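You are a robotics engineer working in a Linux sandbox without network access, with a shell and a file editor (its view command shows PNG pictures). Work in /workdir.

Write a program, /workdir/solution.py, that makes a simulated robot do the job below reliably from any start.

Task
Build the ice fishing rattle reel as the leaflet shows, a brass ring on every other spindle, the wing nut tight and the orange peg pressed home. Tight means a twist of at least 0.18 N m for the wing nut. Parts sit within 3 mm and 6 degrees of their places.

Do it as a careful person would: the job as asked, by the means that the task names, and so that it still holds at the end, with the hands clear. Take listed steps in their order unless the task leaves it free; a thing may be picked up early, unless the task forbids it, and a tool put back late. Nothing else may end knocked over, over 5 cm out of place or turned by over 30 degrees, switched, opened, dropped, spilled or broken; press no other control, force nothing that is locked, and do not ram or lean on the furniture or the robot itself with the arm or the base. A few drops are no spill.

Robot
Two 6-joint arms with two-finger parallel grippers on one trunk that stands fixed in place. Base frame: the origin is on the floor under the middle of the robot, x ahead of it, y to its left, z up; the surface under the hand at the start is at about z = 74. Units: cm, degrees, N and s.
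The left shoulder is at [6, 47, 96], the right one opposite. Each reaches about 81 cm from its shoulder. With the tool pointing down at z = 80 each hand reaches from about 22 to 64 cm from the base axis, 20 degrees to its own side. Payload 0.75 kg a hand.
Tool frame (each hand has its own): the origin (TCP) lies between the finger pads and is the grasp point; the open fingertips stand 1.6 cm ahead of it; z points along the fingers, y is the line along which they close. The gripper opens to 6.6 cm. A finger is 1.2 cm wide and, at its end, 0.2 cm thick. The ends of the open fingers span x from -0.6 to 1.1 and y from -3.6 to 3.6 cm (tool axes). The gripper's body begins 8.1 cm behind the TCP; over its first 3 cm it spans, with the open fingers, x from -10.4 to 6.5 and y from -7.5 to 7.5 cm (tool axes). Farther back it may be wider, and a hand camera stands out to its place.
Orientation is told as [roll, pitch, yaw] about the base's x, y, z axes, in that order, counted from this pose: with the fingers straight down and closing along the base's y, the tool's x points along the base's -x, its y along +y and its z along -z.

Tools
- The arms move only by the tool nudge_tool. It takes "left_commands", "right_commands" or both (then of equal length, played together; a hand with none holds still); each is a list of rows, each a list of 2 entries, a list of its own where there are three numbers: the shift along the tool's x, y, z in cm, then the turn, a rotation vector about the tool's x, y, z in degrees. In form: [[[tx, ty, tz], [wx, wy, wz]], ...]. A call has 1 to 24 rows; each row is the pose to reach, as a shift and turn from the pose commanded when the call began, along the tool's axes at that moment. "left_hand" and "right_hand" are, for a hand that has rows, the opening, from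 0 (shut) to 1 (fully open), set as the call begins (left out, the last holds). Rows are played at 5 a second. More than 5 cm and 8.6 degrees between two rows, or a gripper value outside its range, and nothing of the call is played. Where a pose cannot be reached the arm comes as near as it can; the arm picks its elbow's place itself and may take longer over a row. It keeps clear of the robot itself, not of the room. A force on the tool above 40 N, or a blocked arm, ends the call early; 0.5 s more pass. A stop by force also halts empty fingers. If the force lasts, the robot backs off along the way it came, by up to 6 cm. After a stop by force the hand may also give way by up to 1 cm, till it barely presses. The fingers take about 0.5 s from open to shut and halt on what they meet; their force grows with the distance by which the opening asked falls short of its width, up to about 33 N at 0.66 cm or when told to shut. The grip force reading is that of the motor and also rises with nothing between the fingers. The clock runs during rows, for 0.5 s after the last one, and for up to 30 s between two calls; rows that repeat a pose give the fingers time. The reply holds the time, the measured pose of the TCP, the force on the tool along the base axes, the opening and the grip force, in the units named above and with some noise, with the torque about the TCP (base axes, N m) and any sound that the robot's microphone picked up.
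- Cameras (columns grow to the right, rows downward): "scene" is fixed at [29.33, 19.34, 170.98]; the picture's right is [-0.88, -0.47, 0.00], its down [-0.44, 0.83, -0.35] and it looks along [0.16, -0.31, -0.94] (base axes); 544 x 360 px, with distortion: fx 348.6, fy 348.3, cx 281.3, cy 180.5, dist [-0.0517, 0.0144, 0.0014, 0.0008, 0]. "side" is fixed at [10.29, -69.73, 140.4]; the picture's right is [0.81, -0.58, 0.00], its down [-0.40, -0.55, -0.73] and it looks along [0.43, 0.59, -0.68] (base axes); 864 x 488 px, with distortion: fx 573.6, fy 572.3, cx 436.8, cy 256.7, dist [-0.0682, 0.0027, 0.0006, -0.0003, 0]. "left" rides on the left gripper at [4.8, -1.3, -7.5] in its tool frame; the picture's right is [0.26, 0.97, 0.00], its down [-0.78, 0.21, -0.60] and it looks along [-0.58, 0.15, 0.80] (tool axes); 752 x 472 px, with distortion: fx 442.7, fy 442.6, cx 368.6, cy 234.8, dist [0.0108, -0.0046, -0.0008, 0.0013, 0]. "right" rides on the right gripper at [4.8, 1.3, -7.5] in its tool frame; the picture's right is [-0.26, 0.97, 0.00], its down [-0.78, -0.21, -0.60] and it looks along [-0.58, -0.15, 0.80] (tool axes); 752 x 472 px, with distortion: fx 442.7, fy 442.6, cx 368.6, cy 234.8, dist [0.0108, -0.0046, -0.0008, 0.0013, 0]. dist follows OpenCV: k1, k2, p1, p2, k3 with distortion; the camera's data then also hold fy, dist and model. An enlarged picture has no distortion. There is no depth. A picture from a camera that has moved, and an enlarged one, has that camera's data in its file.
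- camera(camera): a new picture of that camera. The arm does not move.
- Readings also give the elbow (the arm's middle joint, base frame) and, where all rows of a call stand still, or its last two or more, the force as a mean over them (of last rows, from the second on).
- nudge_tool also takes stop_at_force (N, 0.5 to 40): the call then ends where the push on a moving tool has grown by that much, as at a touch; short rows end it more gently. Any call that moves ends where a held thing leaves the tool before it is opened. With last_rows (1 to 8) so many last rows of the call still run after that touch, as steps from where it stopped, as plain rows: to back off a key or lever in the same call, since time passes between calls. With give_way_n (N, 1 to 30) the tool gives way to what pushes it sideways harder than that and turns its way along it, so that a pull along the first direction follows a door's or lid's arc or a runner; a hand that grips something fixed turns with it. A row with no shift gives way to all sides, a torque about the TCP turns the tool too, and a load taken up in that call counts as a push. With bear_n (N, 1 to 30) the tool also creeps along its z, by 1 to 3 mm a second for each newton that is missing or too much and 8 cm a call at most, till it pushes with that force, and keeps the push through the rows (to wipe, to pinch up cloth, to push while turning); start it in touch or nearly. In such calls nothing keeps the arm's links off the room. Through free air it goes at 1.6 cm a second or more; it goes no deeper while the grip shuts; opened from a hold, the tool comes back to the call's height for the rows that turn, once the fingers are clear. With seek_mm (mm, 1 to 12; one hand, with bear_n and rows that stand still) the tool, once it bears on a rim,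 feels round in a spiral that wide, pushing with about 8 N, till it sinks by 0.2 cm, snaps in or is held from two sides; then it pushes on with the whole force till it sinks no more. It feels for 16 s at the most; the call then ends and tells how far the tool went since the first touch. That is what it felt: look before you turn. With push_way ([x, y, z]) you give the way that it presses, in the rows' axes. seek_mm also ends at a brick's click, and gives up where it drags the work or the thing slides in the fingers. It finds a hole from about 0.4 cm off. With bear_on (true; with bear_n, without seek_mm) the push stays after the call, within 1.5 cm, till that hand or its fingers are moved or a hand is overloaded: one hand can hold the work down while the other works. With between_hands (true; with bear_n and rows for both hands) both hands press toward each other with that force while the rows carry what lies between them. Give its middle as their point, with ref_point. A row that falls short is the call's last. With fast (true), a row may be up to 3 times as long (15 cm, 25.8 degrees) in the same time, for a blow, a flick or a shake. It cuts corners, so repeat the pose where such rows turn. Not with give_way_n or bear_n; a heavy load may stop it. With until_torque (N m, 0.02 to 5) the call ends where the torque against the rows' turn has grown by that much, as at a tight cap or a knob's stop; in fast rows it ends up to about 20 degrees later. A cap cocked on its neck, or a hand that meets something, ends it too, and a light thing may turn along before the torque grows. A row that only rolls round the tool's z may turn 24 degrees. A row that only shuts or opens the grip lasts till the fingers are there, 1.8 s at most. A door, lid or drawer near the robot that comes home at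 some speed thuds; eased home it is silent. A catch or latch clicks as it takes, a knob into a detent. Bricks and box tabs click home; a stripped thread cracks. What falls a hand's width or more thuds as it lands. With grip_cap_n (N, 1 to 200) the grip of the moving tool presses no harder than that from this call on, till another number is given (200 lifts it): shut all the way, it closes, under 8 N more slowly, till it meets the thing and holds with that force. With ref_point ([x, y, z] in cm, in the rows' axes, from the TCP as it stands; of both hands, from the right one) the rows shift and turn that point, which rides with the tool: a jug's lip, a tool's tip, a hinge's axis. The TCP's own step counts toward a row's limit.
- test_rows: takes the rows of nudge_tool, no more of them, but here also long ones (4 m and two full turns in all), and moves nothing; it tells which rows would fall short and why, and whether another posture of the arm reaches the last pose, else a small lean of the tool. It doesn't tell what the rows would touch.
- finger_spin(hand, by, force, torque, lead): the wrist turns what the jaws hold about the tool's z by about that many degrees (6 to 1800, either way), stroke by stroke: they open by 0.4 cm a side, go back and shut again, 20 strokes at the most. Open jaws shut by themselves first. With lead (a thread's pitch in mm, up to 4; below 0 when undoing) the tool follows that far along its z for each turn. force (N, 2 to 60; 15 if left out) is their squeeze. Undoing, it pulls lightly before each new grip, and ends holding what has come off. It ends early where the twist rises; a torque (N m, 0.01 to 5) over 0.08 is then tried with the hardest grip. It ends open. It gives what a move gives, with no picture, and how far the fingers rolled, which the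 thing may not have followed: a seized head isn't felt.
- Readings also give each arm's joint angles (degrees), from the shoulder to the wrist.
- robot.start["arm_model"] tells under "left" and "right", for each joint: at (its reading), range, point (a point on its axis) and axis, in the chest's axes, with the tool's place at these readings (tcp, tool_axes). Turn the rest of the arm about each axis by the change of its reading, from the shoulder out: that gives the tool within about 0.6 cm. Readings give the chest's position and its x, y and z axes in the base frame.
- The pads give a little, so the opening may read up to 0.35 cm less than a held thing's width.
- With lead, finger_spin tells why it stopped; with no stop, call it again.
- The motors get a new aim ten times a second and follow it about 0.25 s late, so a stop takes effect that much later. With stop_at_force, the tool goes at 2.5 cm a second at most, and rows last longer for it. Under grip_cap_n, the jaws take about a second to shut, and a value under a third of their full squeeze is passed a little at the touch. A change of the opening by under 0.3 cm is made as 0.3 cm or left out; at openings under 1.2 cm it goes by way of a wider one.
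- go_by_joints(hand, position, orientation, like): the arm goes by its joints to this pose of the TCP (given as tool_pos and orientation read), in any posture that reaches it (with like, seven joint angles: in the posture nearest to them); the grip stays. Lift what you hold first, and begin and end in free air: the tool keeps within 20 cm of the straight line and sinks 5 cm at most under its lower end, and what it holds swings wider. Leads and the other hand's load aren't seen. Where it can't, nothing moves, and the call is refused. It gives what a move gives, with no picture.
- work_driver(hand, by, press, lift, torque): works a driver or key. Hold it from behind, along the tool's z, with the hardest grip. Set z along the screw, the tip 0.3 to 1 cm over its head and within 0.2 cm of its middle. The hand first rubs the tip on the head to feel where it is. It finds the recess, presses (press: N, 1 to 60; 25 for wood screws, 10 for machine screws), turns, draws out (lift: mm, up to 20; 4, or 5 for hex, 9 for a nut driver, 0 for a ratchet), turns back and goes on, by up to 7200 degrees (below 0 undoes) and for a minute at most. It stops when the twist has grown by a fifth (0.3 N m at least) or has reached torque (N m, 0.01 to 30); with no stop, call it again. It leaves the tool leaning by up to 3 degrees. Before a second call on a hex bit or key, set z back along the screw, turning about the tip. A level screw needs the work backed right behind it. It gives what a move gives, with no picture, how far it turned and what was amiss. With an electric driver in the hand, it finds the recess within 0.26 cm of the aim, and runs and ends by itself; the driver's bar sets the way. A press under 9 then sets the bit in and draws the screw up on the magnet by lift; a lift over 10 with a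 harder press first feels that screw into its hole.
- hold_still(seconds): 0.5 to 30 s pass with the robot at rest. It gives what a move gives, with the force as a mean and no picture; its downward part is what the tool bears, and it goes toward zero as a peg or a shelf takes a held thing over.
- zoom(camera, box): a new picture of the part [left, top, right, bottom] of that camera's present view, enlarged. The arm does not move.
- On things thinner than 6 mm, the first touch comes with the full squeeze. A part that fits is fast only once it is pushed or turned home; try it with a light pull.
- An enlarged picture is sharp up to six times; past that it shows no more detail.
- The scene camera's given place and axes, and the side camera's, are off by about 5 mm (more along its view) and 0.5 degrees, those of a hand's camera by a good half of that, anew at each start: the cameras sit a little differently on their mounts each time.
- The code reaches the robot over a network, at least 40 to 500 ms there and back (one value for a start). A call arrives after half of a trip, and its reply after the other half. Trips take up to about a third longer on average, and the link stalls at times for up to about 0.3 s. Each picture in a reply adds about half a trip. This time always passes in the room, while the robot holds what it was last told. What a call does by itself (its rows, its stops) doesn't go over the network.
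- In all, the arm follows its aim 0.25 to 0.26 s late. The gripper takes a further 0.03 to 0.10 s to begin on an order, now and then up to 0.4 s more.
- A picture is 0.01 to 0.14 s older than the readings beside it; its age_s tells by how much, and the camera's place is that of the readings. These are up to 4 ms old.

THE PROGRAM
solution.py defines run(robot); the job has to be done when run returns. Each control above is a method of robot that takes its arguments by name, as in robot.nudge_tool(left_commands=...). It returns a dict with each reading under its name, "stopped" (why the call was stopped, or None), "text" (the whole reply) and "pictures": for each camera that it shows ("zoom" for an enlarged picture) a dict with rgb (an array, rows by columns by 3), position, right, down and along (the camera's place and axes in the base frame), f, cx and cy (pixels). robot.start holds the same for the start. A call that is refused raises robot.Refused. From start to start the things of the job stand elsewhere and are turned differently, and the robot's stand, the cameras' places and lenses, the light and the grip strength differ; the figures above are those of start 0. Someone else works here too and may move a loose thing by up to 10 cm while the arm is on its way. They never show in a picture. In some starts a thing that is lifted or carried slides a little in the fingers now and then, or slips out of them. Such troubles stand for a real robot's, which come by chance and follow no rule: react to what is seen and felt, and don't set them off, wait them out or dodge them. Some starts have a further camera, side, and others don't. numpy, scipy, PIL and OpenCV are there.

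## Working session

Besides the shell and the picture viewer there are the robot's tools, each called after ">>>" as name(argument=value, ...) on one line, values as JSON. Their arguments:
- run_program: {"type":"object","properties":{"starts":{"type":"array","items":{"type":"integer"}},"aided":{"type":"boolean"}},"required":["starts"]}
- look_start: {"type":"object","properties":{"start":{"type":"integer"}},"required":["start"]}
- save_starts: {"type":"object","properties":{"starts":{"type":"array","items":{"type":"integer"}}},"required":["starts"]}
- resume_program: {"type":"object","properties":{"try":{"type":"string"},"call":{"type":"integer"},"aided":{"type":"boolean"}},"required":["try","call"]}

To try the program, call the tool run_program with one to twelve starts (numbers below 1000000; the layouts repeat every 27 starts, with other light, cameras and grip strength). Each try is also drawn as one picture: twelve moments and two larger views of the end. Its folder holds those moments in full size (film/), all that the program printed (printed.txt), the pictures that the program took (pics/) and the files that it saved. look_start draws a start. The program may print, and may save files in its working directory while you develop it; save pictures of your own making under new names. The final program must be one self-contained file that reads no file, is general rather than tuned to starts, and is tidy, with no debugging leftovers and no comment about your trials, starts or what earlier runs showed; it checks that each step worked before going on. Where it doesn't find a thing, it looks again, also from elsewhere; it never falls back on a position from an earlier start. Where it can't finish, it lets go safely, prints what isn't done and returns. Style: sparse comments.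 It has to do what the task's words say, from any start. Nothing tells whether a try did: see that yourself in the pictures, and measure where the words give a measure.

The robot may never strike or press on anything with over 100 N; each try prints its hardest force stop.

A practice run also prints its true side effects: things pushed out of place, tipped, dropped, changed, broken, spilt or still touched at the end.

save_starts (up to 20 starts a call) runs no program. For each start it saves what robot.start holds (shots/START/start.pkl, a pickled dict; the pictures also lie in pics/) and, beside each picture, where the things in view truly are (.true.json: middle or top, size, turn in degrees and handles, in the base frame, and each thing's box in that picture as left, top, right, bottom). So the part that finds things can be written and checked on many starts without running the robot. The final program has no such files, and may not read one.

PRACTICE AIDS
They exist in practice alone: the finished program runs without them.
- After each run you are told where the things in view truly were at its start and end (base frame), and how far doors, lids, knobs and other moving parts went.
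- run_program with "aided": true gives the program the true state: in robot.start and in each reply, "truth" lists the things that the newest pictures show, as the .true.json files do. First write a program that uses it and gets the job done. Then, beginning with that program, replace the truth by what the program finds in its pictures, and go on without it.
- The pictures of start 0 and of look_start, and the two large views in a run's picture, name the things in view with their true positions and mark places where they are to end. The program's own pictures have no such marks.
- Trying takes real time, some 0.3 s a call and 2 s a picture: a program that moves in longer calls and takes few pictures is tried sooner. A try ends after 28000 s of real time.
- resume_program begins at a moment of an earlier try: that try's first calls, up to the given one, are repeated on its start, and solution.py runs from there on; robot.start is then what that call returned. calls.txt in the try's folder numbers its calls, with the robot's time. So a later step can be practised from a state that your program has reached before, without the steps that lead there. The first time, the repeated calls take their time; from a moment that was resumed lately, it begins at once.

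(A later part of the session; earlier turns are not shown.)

```bash
cd /workdir; cat src/10_geom.py src/20_models.py src/25_parts.py
```

```text
"""Builds the rattle reel with both arms, guided by fitting the parts' shapes to the cameras' pictures.

Lengths are in cm and angles in radians; a pose is a 4 x 4 matrix.
"""
import bisect
import collections
import contextlib
import copy
import functools
import itertools

import cv2
import numpy as np
from scipy.spatial import ConvexHull, cKDTree

DEG = np.pi / 180
UP = np.array([0., 0., 1.])
TABLE = 74.0


class Trouble(Exception):
    """A step did not work out; the suspect is a thing that may not be where it was thought to be."""

    def __init__(self, message, suspect=None):
        super().__init__(message)
        self.suspect = suspect


# ---------------------------------------------------------------- geometry

def expm(v):
    return cv2.Rodrigues(np.asarray(v, float))[0]


def logm(R):
    v = np.array([R[2, 1] - R[1, 2], R[0, 2] - R[2, 0], R[1, 0] - R[0, 1]]) / 2
    s = np.linalg.norm(v)
    angle = np.arctan2(s, (np.trace(R) - 1) / 2)
    return v * angle / max(s, 1e-12) if angle < 3 else cv2.Rodrigues(np.array(R))[0].ravel()


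def ry(a):
    c, s = np.cos(a), np.sin(a)
    return np.array([[c, 0, s], [0, 1, 0], [-s, 0, c]])


def rz(a):
    c, s = np.cos(a), np.sin(a)
    return np.array([[c, -s, 0], [s, c, 0], [0, 0, 1]])


def pose(p=(0, 0, 0), R=None):
    T = np.eye(4)
    T[:3, 3] = p
    if R is not None:
        T[:3, :3] = R
    return T


def inv(T):
    return pose(-T[:3, :3].T @ T[:3, 3], T[:3, :3].T)


def apply(T, P):
    return np.asarray(P, float) @ T[:3, :3].T + T[:3, 3]


def bump(T, x):
    return T @ pose(x[:3], expm(x[3:6]))


def offset(A, B):
    """The x for which bump(A, x) is B."""
    D = inv(A) @ B
    return np.r_[D[:3, 3], logm(D[:3, :3])]


def shifted(T, d):
    return pose(T[:3, 3] + d, T[:3, :3])


def unit(v):
    return v / (np.linalg.norm(v, axis=-1, keepdims=True) + 1e-12)


def turn_onto(a, b):
    w = np.cross(unit(a), unit(b))
    return expm(unit(w) * np.arctan2(np.linalg.norm(w), unit(a) @ unit(b)))


def wrap(a, period=2 * np.pi):
    return (a + period / 2) % period - period / 2


def bearing(v):
    return np.arctan2(v[1], v[0])


def heading(a):
    return np.array([np.cos(a), np.sin(a), 0.])


def lean(T):
    return np.arccos(np.clip(T[2, 2], -1, 1))


def yaw_of(T):
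    return bearing((turn_onto(T[:3, 2], UP) @ T[:3, :3])[:, 0])


def upright(x, y, z, yaw=0.):
    return pose((x, y, z), rz(yaw))


def spaced(a, b, step):
    return np.linspace(a, b, int(np.ceil(np.linalg.norm(np.subtract(b, a)) / step)) + 1)


def facing(azimuth, tilt):
    """Tool axes: fingers down, then tipped forward by tilt toward the azimuth."""
    return rz(azimuth) @ ry(np.pi - tilt)


# ---------------------------------------------------------------- shapes

class Lathe:
    """A turned solid about z: outer and inner profile as (radius, height), and six holes on a circle."""

    def __init__(self, outer, inner=None, holes=None):
        self.outer = np.array(outer, float)
        self.inner = None if inner is None else np.array(inner, float)
        self.holes = None if holes is None else np.array(holes, float)
        self.radius, self.low, self.high = self.outer[:, 0].max(), self.outer[0, 1], self.outer[-1, 1]
        self.reversible = np.allclose(self.outer[::-1] * [1, -1] + [0, self.high], self.outer, atol=.01)
        self.flips = [np.eye(4)] + [pose(self.high * UP, np.diag([1, -1, -1]))] * self.reversible
        circles = [(0, 0, r, z) for r, z in list(outer) + list(inner or [])]
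        circles += [(x, y, r, z) for x, y, _ in HOLES for r, z in holes or []]
        P, D = [], []
        for x, y, r, z in circles:
            a = np.linspace(0, 2 * np.pi, int(18 + 26 * r), endpoint=False)
            P.append(np.c_[x + r * np.cos(a), y + r * np.sin(a), z + 0 * a])
            D.append(np.c_[-np.sin(a), np.cos(a), 0 * a])
        self.creases = np.vstack(P), np.vstack(D)
        profile = np.vstack([spaced(a, b, .6)[1:] for a, b in zip(self.outer[:-1], self.outer[1:])] + [outer[0]])
        self.skin = np.array([r * heading(a) + z * UP for r, z in profile for a in spaced(0, 2 * np.pi, .55 / r)[1:]])

    def inside(self, P, e=.012):
        z, r = P[..., 2], np.hypot(P[..., 0], P[..., 1])
        rs, zs = self.outer.T
        m = (z > self.low + e) & (z < self.high - e)
        m &= r < np.minimum(np.interp(z + e, zs, rs), np.interp(z - e, zs, rs)) - e
        if self.inner is not None:
            m &= r > np.interp(z, self.inner[:, 1], self.inner[:, 0]) + e
        if self.holes is not None:
            a = wrap(np.arctan2(P[..., 1], P[..., 0]), np.pi / 3)
            m &= np.hypot(r * np.cos(a) - CAGE, r * np.sin(a)) > np.interp(z, self.holes[:, 1], self.holes[:, 0]) + e
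        return m

    def hides(self, P, eye):
        d = eye - P + 1e-9
        a, b = (d[:, :2] ** 2).sum(1), (P[:, :2] * d[:, :2]).sum(1)
        root = np.sqrt(np.maximum(b * b - a * ((P[:, :2] ** 2).sum(1) - self.radius ** 2), 0))
        u, v = (self.low - P[:, 2]) / d[:, 2], (self.high - P[:, 2]) / d[:, 2]
        t0 = np.maximum(np.maximum((-b - root) / a, np.minimum(u, v)), 0)
        t1 = np.minimum(np.minimum((-b + root) / a, np.maximum(u, v)), 1)
        hit = t1 > t0
        if hit.any():
            t = t0[hit, None] + (t1 - t0)[hit, None] * RAY_STEPS
            hit[hit] = self.inside(P[hit, None] + d[hit, None] * t[..., None]).any(1)
        return hit

    def edges(self, eye):
        P, D = [self.creases[0]], [self.creases[1]]
        for (r0, z0), (r1, z1) in zip(self.outer[:-1], self.outer[1:]):
            c = (r0 + (r1 - r0) * (eye[2] - z0) / (z1 - z0)) / (np.hypot(eye[0], eye[1]) + 1e-9)
            if z1 - z0 < .19 or abs(c) >= 1:
                continue
            t = np.linspace(.1, .9, int(2 + 6 * (z1 - z0)))[:, None]
            for side in (1, -1):
                h = heading(bearing(eye) + side * np.arccos(c))
                a, b = r0 * h + z0 * UP, r1 * h + z1 * UP
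                P.append(a + t * (b - a))
                D.append(0 * t + unit(b - a))
        return np.vstack(P), np.vstack(D)


class Block:
    """The convex hull of some corners."""

    def __init__(self, corners, density=3., slack=.012):
        self.corners, self.slack = np.array(corners, float), slack
        hull = ConvexHull(self.corners)
        self.planes = np.unique(hull.equations.round(6), axis=0)
        P, D, N = [], [], []
        for i, (face, others) in enumerate(zip(hull.simplices, hull.neighbors)):
            for k, j in enumerate(others):
                normals = hull.equations[[i, j], :3]
                if j > i and normals[0] @ normals[1] < .9995:
                    a, b = self.corners[np.delete(face, k)]
                    n = int(np.ceil(np.linalg.norm(b - a) * density))
                    P += [a + (b - a) * (m + .5) / n for m in range(n)]
                    D += [unit(b - a)] * n
                    N += [normals] * n
        self.points, self.ways, self.normals = np.array(P), np.array(D), np.array(N)
        self.sharp = (self.normals[:, 0] * self.normals[:, 1]).sum(1) < .8
        low, high = self.corners.min(0), self.corners.max(0)
        top = np.array(list(itertools.product(spaced(low[0], high[0], .8), spaced(low[1], high[1], .8), high[2:])))
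        self.skin = np.vstack([self.points[::max(1, int(density / 1.5))], top[self.distance(top) < .01]])

    def distance(self, P):
        return (P @ self.planes[:, :3].T + self.planes[:, 3]).max(-1)

    def hides(self, P, eye):
        depth = P @ self.planes[:, :3].T + self.planes[:, 3] + self.slack
        rate = (eye - P) @ self.planes[:, :3].T + 1e-12
        t = -depth / rate
        return np.where(rate < 0, t, 0).max(1).clip(0) < np.where(rate > 0, t, 1).min(1).clip(max=1)

    def edges(self, eye):
        front = np.einsum('ijk,ik->ij', self.normals, eye - self.points) > 0
        use = (front[:, 0] != front[:, 1]) | (self.sharp & front[:, 0])
        return self.points[use], self.ways[use]


class Pit:
    """The mouth of a blind hole: it shows an edge and hides nothing."""
    skin = np.zeros((0, 3))

    def __init__(self, circles):
        self.creases = Lathe(circles).creases

    def hides(self, P, eye):
        return np.zeros(len(P), bool)

    def edges(self, eye):
        return self.creases


class Group:
    """Several shapes, each at its pose."""
    reversible, flips = False, [np.eye(4)]

    def __init__(self, *members):
        self.members = [m if isinstance(m, tuple) else (m, np.eye(4)) for m in members]

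    def skin(self):
        return np.vstack([apply(T, shape.skin) for shape, T in self.members])

    def hides(self, P, eye):
        hidden = np.zeros(len(P), bool)
        for shape, T in self.members:
            back = inv(T)
            hidden |= shape.hides(apply(back, P), apply(back, eye))
        return hidden

    def edges(self, eye):
        found = [(shape.edges(apply(inv(T), eye)), T) for shape, T in self.members]
        return np.vstack([apply(T, e[0]) for e, T in found]), np.vstack([e[1] @ T[:3, :3].T for e, T in found])


def box(xs, ys, zs):
    return Block(list(itertools.product(xs, ys, zs)))


def bore(r, h, c, way=1):
    return [(r + way * c, 0), (r, c), (r, h - c), (r + way * c, h)]


def tube(outer, inner, h, c_outer, c_inner):
    return Lathe(bore(outer, h, c_outer, -1), bore(inner, h, c_inner))


RAY_STEPS = np.r_[np.geomspace(.005, .1, 7), np.linspace(.16, .98, 13)]
CAGE = 4.4
HOLES = [CAGE * heading(k * np.pi / 3) for k in range(6)]


def section(xs, ys, z):
    return list(itertools.product(xs, ys, [z]))


FULL_OPENING = 6.6
FINGERTIP = np.array([.27, 0, 1.6])
FINGER = Block(section((-.23, .77), (0, .2), 1.6) + section((-1.92, 1.76), (.48, 2.3), -3.3), 5)
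KNUCKLE = Block(section((-1.92, 1.76), (.48, 2.3), -3.3) + section((-2.7, 2.9), (.6, 2.7), -4.6)
                + section((-2.7, 2.9), (.7, 2.7), -5.8) + section((-2, 2), (.8, 2.7), -7.3))
HOUSING = [box((-2, 2.1), (-7.5, 7.5), (-9.8, -7.2)), box((2, 6.5), (-2.4, 2.4), (-9.4, -7)),
           box((-4.2, 3.2), (-4, 4), (-23, -8.3)),
           Block([(x, y, z) for y in (-2.7, 2.7)
                  for x, z in ((-10.3, -9.1), (-11.5, -11.6), (-7.5, -13.7), (-4, -11), (-4, -13.3))])]


def jaws(width, shapes=(FINGER, KNUCKLE)):
    return [(shape, pose((0, s * width / 2, 0), np.diag([1, s, 1]))) for s in (1, -1) for shape in shapes]


def at_height(z):
    return pose((0, 0, z))


TAIL = 14.8
BOARD = Block([x * heading(0) + r * heading(a) + z * UP for x, r, n in ((0, 5.5, 48), (15, 2.2, 18))
               for a in np.arange(n) * 2 * np.pi / n for z in (.22, 2)], 2.5, slack=.15)
AXLE = Lathe([(.39, 2), (.39, 11.25), (.4, 12.85), (.3, 13)])
SOCKET = Pit([(.415, 1.88), (.535, 2)])
BASE = Group(BOARD, AXLE, (SOCKET, pose((TAIL, 0, 0))))
SPACER = tube(1.1, .44, 1.2, .05, .1)
DISC = Lathe([(6, 0), (6, 1), (1.5, 1.001), (1.5, 2.35), (1.45, 2.4)], bore(.44, 2.4, .1), bore(.44, 1, .12))
SLEEVE = tube(1.3, .44, 3.15, .05, .1)
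SPINDLE = Lathe([(.25, 0), (.4, .15), (.4, .899), (.6, .9), (.7, 1), (.7, 5.4), (.6, 5.5), (.4, 5.501), (.4, 6.25),
                 (.25, 6.4)])
RING = tube(1.15, .82, 1.2, .05, .08)
WASHER = tube(1.4, .44, .4, .04, .06)
COLLAR = tube(1.1, .44, .5, .04, .08)
BOSS = 1.7
WING = [(.84, .16), (1.2, .2), (1.91, 1.12), (1.96, 1.7), (1.61, 1.98), (1.11, 1.75), (.65, 1)]
NUT = Group(Lathe([(.9, 0), (.765, 1.02)], [(.435, 0), (.435, 1.02)]),
            *[Block([(s * x, y, z) for x, z in WING for y in (-.16, .16)], 6) for s in (1, -1)])
PEG = Lathe([(.27, 0), (.4, .16), (.4, 1.399), (.8, 1.4), (.8, 3.6), (.4, 4), (.4, 4.4), (.8, 4.8), (.8, 5.1),
             (.63, 5.25)])
RACK = box((-6, 6), (-4, 4), (0, 2.2))
TRAY = Group(box((-1.85, 8.15), (-2.2, 2.2), (0, 1.2)), box((-1.65, 6.15), (-.67, .67), (1.2, 2)),
             box((8.15, 12.15), (-2.2, 2.2), (0, 2.8)))

RACK_SEATS = [pose((x, y, 1.3)) for x in (-4, 0, 4) for y in (-2.2, 2.2)]
TRAY_SEATS = {'washer': pose((0, 0, 2)), 'collar': pose((4.5, 0, 2))}
LEAFLET = Block([(x, y, z) for y in (-21.5, 21.5) for x, z in ((0, 0), (15, 28), (22, 28), (22, 0))])
PLATFORM = box((-20, 18.3), (-62, 62), (80, 86.3))

FINISHED = Group(BOARD, Lathe([(6, 3.2), (6, 9.8), (1.5, 9.81), (1.5, 12), (2, 14.2), (.3, 14.21)]))


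def on_side(radius, length):
    return at_height(radius) @ pose(R=ry(np.pi / 2)) @ at_height(-length / 2)


STANDING = np.eye(4)
# grip: how high above the part's foot the fingertips take it; period: the turn after which it looks the same;
# lies: the ways in which it can rest on the bench, the steadiest first
Kind = collections.namedtuple('Kind', 'name shape colour width grip period lies', defaults=('', 0, 0, 0, [STANDING]))
KINDS = {k.name: k for k in (
    Kind('reel arm', BASE, 'tan', .8, 6.5, 2 * np.pi),
    Kind('disc', DISC, 'tan', 3, 1.15, np.pi / 3),
    Kind('rack', RACK, 'tan', period=np.pi),
    Kind('tray', TRAY, 'tan', period=2 * np.pi),
    Kind('peg', PEG, 'red', 1.6, 2.4, lies=[on_side(.8, PEG.high), STANDING]),
    Kind('spindle', SPINDLE, 'green', 1.4, 3.5, lies=[on_side(.7, SPINDLE.high), STANDING]),
    Kind('spacer', SPACER, 'white', 2.2, .1, lies=[STANDING, on_side(1.1, SPACER.high)]),
    Kind('sleeve', SLEEVE, 'black', 2.6, 1.2, lies=[STANDING, on_side(1.3, SLEEVE.high)]),
    Kind('ring', RING, 'brass', 2.3, .1, lies=[STANDING, on_side(1.15, RING.high)]),
    Kind('washer', WASHER, 'red', 2.8, -.55),
    Kind('collar', COLLAR, 'steel', 2.2, -.55),
    Kind('wing nut', NUT, 'steel', 3.9, .15, np.pi,
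         [STANDING] + [pose((-1, 0, .88), ry(97 * DEG) @ rz(a * DEG)) for a in (71, 109)]))}
```

```bash
cd /workdir; cat src/30_vision.py src/35_filter.py
```

```text
# ---------------------------------------------------------------- pictures

class Picture:
    def __init__(self, data):
        self.rgb = np.ascontiguousarray(data['rgb'])
        self.size = np.array(self.rgb.shape[1::-1])
        self.f = np.array([data['f'], data.get('fy', data['f'])])
        self.centre = np.array([data['cx'], data['cy']])
        self.dist = data.get('dist')
        u, _, v = np.linalg.svd(np.array([data['right'], data['down'], data['along']]).T)
        self.T = pose(data['position'], u @ v)
        self.tone = cv2.GaussianBlur(20 * np.sqrt(self.rgb.astype('f4') + 8), (0, 0), .7)

    def pixel(self, P):
        """Pixels of points given in the camera's frame."""
        u = P[..., :2] / np.maximum(P[..., 2:], .1)
        if self.dist is not None:
            k, x, y = self.dist, u[..., 0], u[..., 1]
            r = np.minimum(x * x + y * y, 2)
            g = 1 + r * (k[0] + r * (k[1] + r * k[4]))
            u = np.stack([x * g + 2 * k[2] * x * y + k[3] * (r + 2 * x * x),
                          y * g + k[2] * (r + 2 * y * y) + 2 * k[3] * x * y], -1)
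        return u * self.f + self.centre

    def crop(self, middle, radius):
        part = copy.copy(self)
        low = np.clip(middle - radius, 0, self.size - 20).astype(int)
        high = np.clip(middle + radius, low + 20, self.size).astype(int)
        part.rgb, part.tone = (image[low[1]:high[1], low[0]:high[0]].copy() for image in (self.rgb, self.tone))
        part.size, part.centre = high - low, self.centre - low
        return part

    def shows(self, uv, margin=0):
        return ((uv >= margin) & (uv <= self.size - 1 - margin)).all(-1)

    def outline(self, shape, T, cover):
        """The edge points of a shape at T that are in sight, and their directions."""
        eye = inv(T)[:3, 3]
        P, D = shape.edges(eye)
        C = apply(T, P)
        use = self.shows(self.pixel(C), 4) & (C[:, 2] > 1)
        use[use] = ~shape.hides(P[use], eye)
        use[use] = ~cover.hides(C[use], np.zeros(3))
        return P[use], D[use]

    def trace(self, T, P, D):
        uv = self.pixel(apply(T, P))
        along = unit(self.pixel(apply(T, P + .01 * D)) - uv)
        return uv, np.c_[-along[:, 1], along[:, 0]]

    def crossings(self, uv, across, reach):
        """Offset and strength of the picture's edges along each point's normal."""
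        steps = np.arange(-reach - 2, reach + 3)
        line = uv[:, None] + across[:, None] * steps[:, None]
        along = np.c_[across[:, 1], -across[:, 0]][:, None]
        profile = sum(sample(self.tone, line + k * along) for k in (-3, -1.5, 0, 1.5, 3)) / 5
        slope = np.linalg.norm(profile[:, 2:] - profile[:, :-2], axis=2) / 3.5
        a, b, c = slope[:, :-2], slope[:, 1:-1], slope[:, 2:]
        peak = (b > a) & (b >= c)
        return steps[2:-2] + np.where(peak, .5 * (a - c) / np.minimum(a - 2 * b + c, -1e-6), 0), b * peak

    def floor(self):
        """The edge strength that grain alone gives."""
        grain = self.tone[2::4, 2:] - self.tone[2::4, :-2]
        return .35 + .45 * np.percentile(np.linalg.norm(grain, axis=2), 35)

    def search(self, shape, guesses, cover, reach, step=None, mute=None):
        """Slides the outline of each guess over the picture; gives (guess, pose), the best on its edges first."""
        step = step or int(np.clip(self.f[0] / guesses[0][2, 3] / 22, 1, 5))
        small = cv2.GaussianBlur(cv2.resize(self.tone, None, fx=1 / step, fy=1 / step,
                                            interpolation=cv2.INTER_AREA), (0, 0), .8)
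        gx, gy = cv2.Sobel(small, -1, 1, 0) / 8, cv2.Sobel(small, -1, 0, 1) / 8
        slopes = [np.linalg.norm(gx * np.cos(a) + gy * np.sin(a), axis=2) for a in np.arange(8) * np.pi / 8]
        slopes = [np.sqrt(np.minimum(s, 12)) for s in slopes]
        if mute is not None:
            slopes = np.array(slopes) * (1 - cv2.resize(mute.astype('f4'), small.shape[1::-1], interpolation=cv2.INTER_AREA))
        r = int(reach / step) + 1
        maps = [np.pad(slopes[k] - .6 * slopes[(k + 4) % 8], r + 2) for k in range(8)]
        found = []
        for n, T in enumerate(guesses):
            P, D = self.outline(shape, T, cover)
            if len(P) < 12:
                continue
            uv, across = self.trace(T, P[::1 + len(P) // 300], D[::1 + len(P) // 300])
            ways = np.round(np.arctan2(across[:, 1], across[:, 0]) / np.pi * 8).astype(int) % 8
            spots = np.round((uv + .5) / step + 1.5).astype(int)
            score = sum(maps[k][v:v + 2 * r + 1, u:u + 2 * r + 1] for (u, v), k in zip(spots, ways)) / len(uv)
            for _ in range(2):
                v, u = np.unravel_index(score.argmax(), score.shape)
                ray = apply(T, P.mean(0))
                goal = ray / ray[2] + np.r_[np.array([u - r, v - r]) * step / self.f, 0]
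                found.append((score[v, u], n, pose(R=turn_onto(ray, goal)) @ T))
                score[max(v - 4, 0):v + 5, max(u - 4, 0):u + 5] = -9
        return [f[1:] for f in sorted(found, key=lambda f: -f[0])]

    def fit(self, shape, T, expected, spread, cover):
        """Draws the outline onto the picture's edges, starting at T, under a prior of covariance spread.

        Gives the pose, the information that the edges hold about it, and the share of the outline that was met;
        that share is cut where only the round parts were met, and not those that tell the turn.
        """
        prior, floor = np.linalg.inv(spread), self.floor()
        coarse = np.clip(self.f[0] / T[2, 3] * .09, 3, 12)
        for n, gate in enumerate(np.r_[np.geomspace(coarse, 1.1, 7), 1, 1]):
            if n in (0, 2, 5):
                P, D = self.outline(shape, T, cover)
                if len(P) < 12:
                    return T, np.zeros((6, 6)), 0.
            uv, across = self.trace(T, P, D)
            C = apply(T, P)
            g = across * self.f / C[:, 2:]
            g = np.c_[g, -(g * C[:, :2]).sum(1) / C[:, 2]] @ T[:3, :3]
            J = np.c_[g, np.cross(P, g)]
            where, strength = self.crossings(uv, across, int(2 * gate + 2))
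            worth = np.sqrt(np.clip(strength - floor, 0, 10) / 10)
            rows, x, pull = np.arange(len(P)), np.zeros(6), offset(T, expected)
            for _ in range(4):
                weights = worth * np.exp(-.5 * ((where - (J @ x)[:, None]) / gate) ** 2)
                best = weights.argmax(1)
                w = weights[rows, best] * min(.7, 20 / len(P))
                info = J.T @ (J * w[:, None])
                x = np.linalg.solve(info + prior, J.T @ (w * where[rows, best]) + prior @ pull)
            T = bump(T, x)
        met = ((np.abs(where - (J @ x)[:, None]) < 1.2) & (strength > 1.5 * floor)).any(1)
        telling = np.abs(J[:, 5]) > .4 * self.f[0] / C[:, 2]
        TRACE('share', met.sum() / (len(P) + 8), met[telling].sum(), telling.sum())
        return T, info, min(met.sum() / (len(P) + 8), (met[telling].sum() + 4) / (telling.sum() + 4) + .2)


def sample(image, uv):
    uv = uv.astype('f4')
    return cv2.remap(image, uv[..., 0], uv[..., 1], cv2.INTER_LINEAR, borderMode=cv2.BORDER_REPLICATE)


# ---------------------------------------------------------------- where things are

def spread(across, up, tilt, turn):
    return np.array([across, across, up, tilt * DEG, tilt * DEG, turn * DEG])


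class Filter:
    """A Kalman filter over the errors of all frames: arms, cameras and things."""
    NOISE = np.diag(spread(.012, .012, .05, .05) ** 2)

    def __init__(self):
        self.x, self.P = np.zeros(0), np.zeros((0, 0))

    def add(self, count):
        self.x, self.P = np.pad(self.x, (0, count)), np.pad(self.P, (0, count))
        return np.arange(len(self.x) - count, len(self.x))

    def forget(self, slots):
        self.x[slots] = self.P[slots] = self.P[:, slots] = 0

    def loosen(self, slots, by):
        self.P[slots, slots] += np.square(by)

    def predict(self, camera, thing):
        """The thing's pose from the camera, its Jacobian and its covariance."""
        T = inv(camera.at()) @ thing.at()
        H = np.zeros((6, len(self.x)))
        for i in set(camera.chain()) ^ set(thing.chain()):
            self.x[i] += 1e-5
            H[:, i] = offset(T, inv(camera.at()) @ thing.at()) / 1e-5
            self.x[i] -= 1e-5
        return T, H, H @ self.P @ H.T + self.NOISE

    def doubt(self, frame, thing):
        """How unsure it is where the thing stands across the frame's axis."""
        return np.sqrt(np.linalg.eigvalsh(self.predict(frame, thing)[2][:2, :2])[1])

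    def update(self, camera, thing, seen, info):
        before = self.x.copy()
        for _ in range(2):
            T, H, S = self.predict(camera, thing)
            gain = self.P @ H.T @ np.linalg.inv(S)
            self.x = before + gain @ (offset(T, seen) + H @ (self.x - before))
        self.P = self.P - gain @ (S - np.linalg.inv(np.linalg.inv(S) + info)) @ gain.T


class Frame:
    """A pose on a parent frame, with an error in the filter."""

    def __init__(self, belief, parent, T, doubt):
        self.belief, self.slots = belief, belief.add(6)
        self.put(parent, T, doubt)

    def put(self, parent, T, doubt, lie=np.eye(4)):
        self.parent, self.base, self.lie = parent, T, lie
        self.belief.forget(self.slots)
        self.loosen(doubt)

    def loosen(self, doubt):
        self.belief.loosen(self.slots, doubt)

    def local(self):
        x = self.belief.x[self.slots]
        return self.base @ pose(x[:3], expm([x[3], x[4], 0]) @ rz(x[5])) @ self.lie

    def at(self):
        return self.local() if self.parent is None else self.parent.at() @ self.local()

    def chain(self):
        return list(self.slots) + ([] if self.parent is None else self.parent.chain())


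class Seat:
    """A fixed pose on a frame."""

    def __init__(self, parent, T):
        self.parent, self.T = parent, T

    def local(self):
        return self.T

    def at(self):
        return self.parent.at() @ self.T

    def place(self):
        return self.at()[:3, 3]

    def chain(self):
        return self.parent.chain()


class Thing(Frame):
    def __init__(self, belief, kind, parent=None):
        super().__init__(belief, parent, np.eye(4), np.zeros(6))
        self.kind, self.name, self.shape, self.period = kind, kind.name, kind.shape, kind.period
        self.last = self.home = None

    def place(self):
        return self.at()[:3, 3]

    def lying(self):
        return self.lie[2, 2] < .5

    def raised(self):
        """Whether it rests on something other than the bench."""
        T = self.at() @ inv(self.lie)
        return T[2, 3] > TABLE + .9 or lean(T) > 12 * DEG

    def lose(self):
        self.last = self.last if self.lost() else self.at()
        self.put(None, np.eye(4), np.zeros(6))

    def lost(self):
        return self.place()[2] < TABLE / 2

    def nearest_lie(self, T):
        """Tells a pose as a lie and, as level as it can be, the frame under it."""
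        turns = [pose(R=rz(a)) for a in np.arange(0, 2 * np.pi, self.period or 3 * DEG)]
        ways = itertools.product(self.kind.lies, self.shape.flips, turns)
        return min(((lie, T @ flip @ turn @ inv(lie)) for lie, flip, turn in ways), key=lambda way: lean(way[1]))

    def slack(self):
        """How far the thing may have moved unnoticed: on the bench, on another thing or in the fingers."""
        turn = 10 if self.period or self.lying() else 0
        if self.parent is None:
            return spread(.6, .25, 0 if self.shape is BASE else 2, turn)
        return spread(.05, .1, 1, turn) if isinstance(self.parent, Thing) else spread(.4, .4, 8, turn)

    def hosts(self):
        """The thing itself and all that it sits on."""
        return [self] + (self.parent.hosts() if isinstance(self.parent, Thing) else [])


def match(picture, camera, thing, shape, cover):
    """Looks for the shape where the filter allows the thing to be; gives a score and what the filter would take in."""
    belief, before = thing.belief, thing.belief.x
    T, H, S = belief.predict(camera, thing)
    middle = apply(T, shape.skin.mean(0))
    if middle[2] < 1:
        return 0., None
    view = turn_onto(middle, UP) @ T[:3, :3]
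    *across, deep = np.sqrt(np.diag(view @ S[:3, :3] @ view.T))
    size, distance = np.ptp(shape.skin, axis=0).max() / 2, np.linalg.norm(middle)
    spin = np.r_[0, 0, 0, thing.lie[2, :3]]
    turn_doubt = min(2.5 * np.sqrt(spin @ S @ spin), np.pi if thing.lying() else thing.period / 2)
    turns = spaced(-turn_doubt, turn_doubt, .4 / size) if turn_doubt * size > .2 else [0.]
    scale_doubt = 2 * deep / distance
    scales = spaced(1 - scale_doubt, 1 + scale_doubt, .2 / size) if scale_doubt * size > .25 else [1.]
    guesses = []
    for a in turns:
        belief.x = before + a * belief.P @ H.T @ spin / (spin @ S @ spin)
        G = inv(camera.at()) @ thing.at()
        guesses += [(belief.x, a * a / (spin @ S @ spin), shifted(G, (k - 1) * middle)) for k in scales]
    reach = (3.5 * max(across) + .15) * picture.f[0] / distance
    best = 0., None
    for k, start in picture.search(shape, [guess[2] for guess in guesses], cover, reach)[:4]:
        belief.x, odd, _ = guesses[k]
        T, _, S = belief.predict(camera, thing)
        seen, info, share = picture.fit(shape, start, T, S, cover)
        miss = offset(T, seen)
        odd += miss @ np.linalg.solve(S, miss)
        TRACE('cand', thing, picture, seen, cover, share, odd, miss)
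        score = share - .005 * odd - .02 * max(odd - 16, 0)
        if score > best[0]:
            best = score, (belief.x, seen, info)
    belief.x = before
    return best


def sight(picture, camera, thing, cover, least=.5, shape=None, result=None):
    """Tells whether the thing is where the filter allows it to be; if so, the filter takes it in."""
    score, found = result or match(picture, camera, thing, shape or thing.shape, cover)
    TRACE('sight', thing, picture, camera, cover, score > least, found, shape or thing.shape)
    if score > least:
        thing.belief.x, seen, info = found
        thing.belief.update(camera, thing, seen, info)
    return score > least
```

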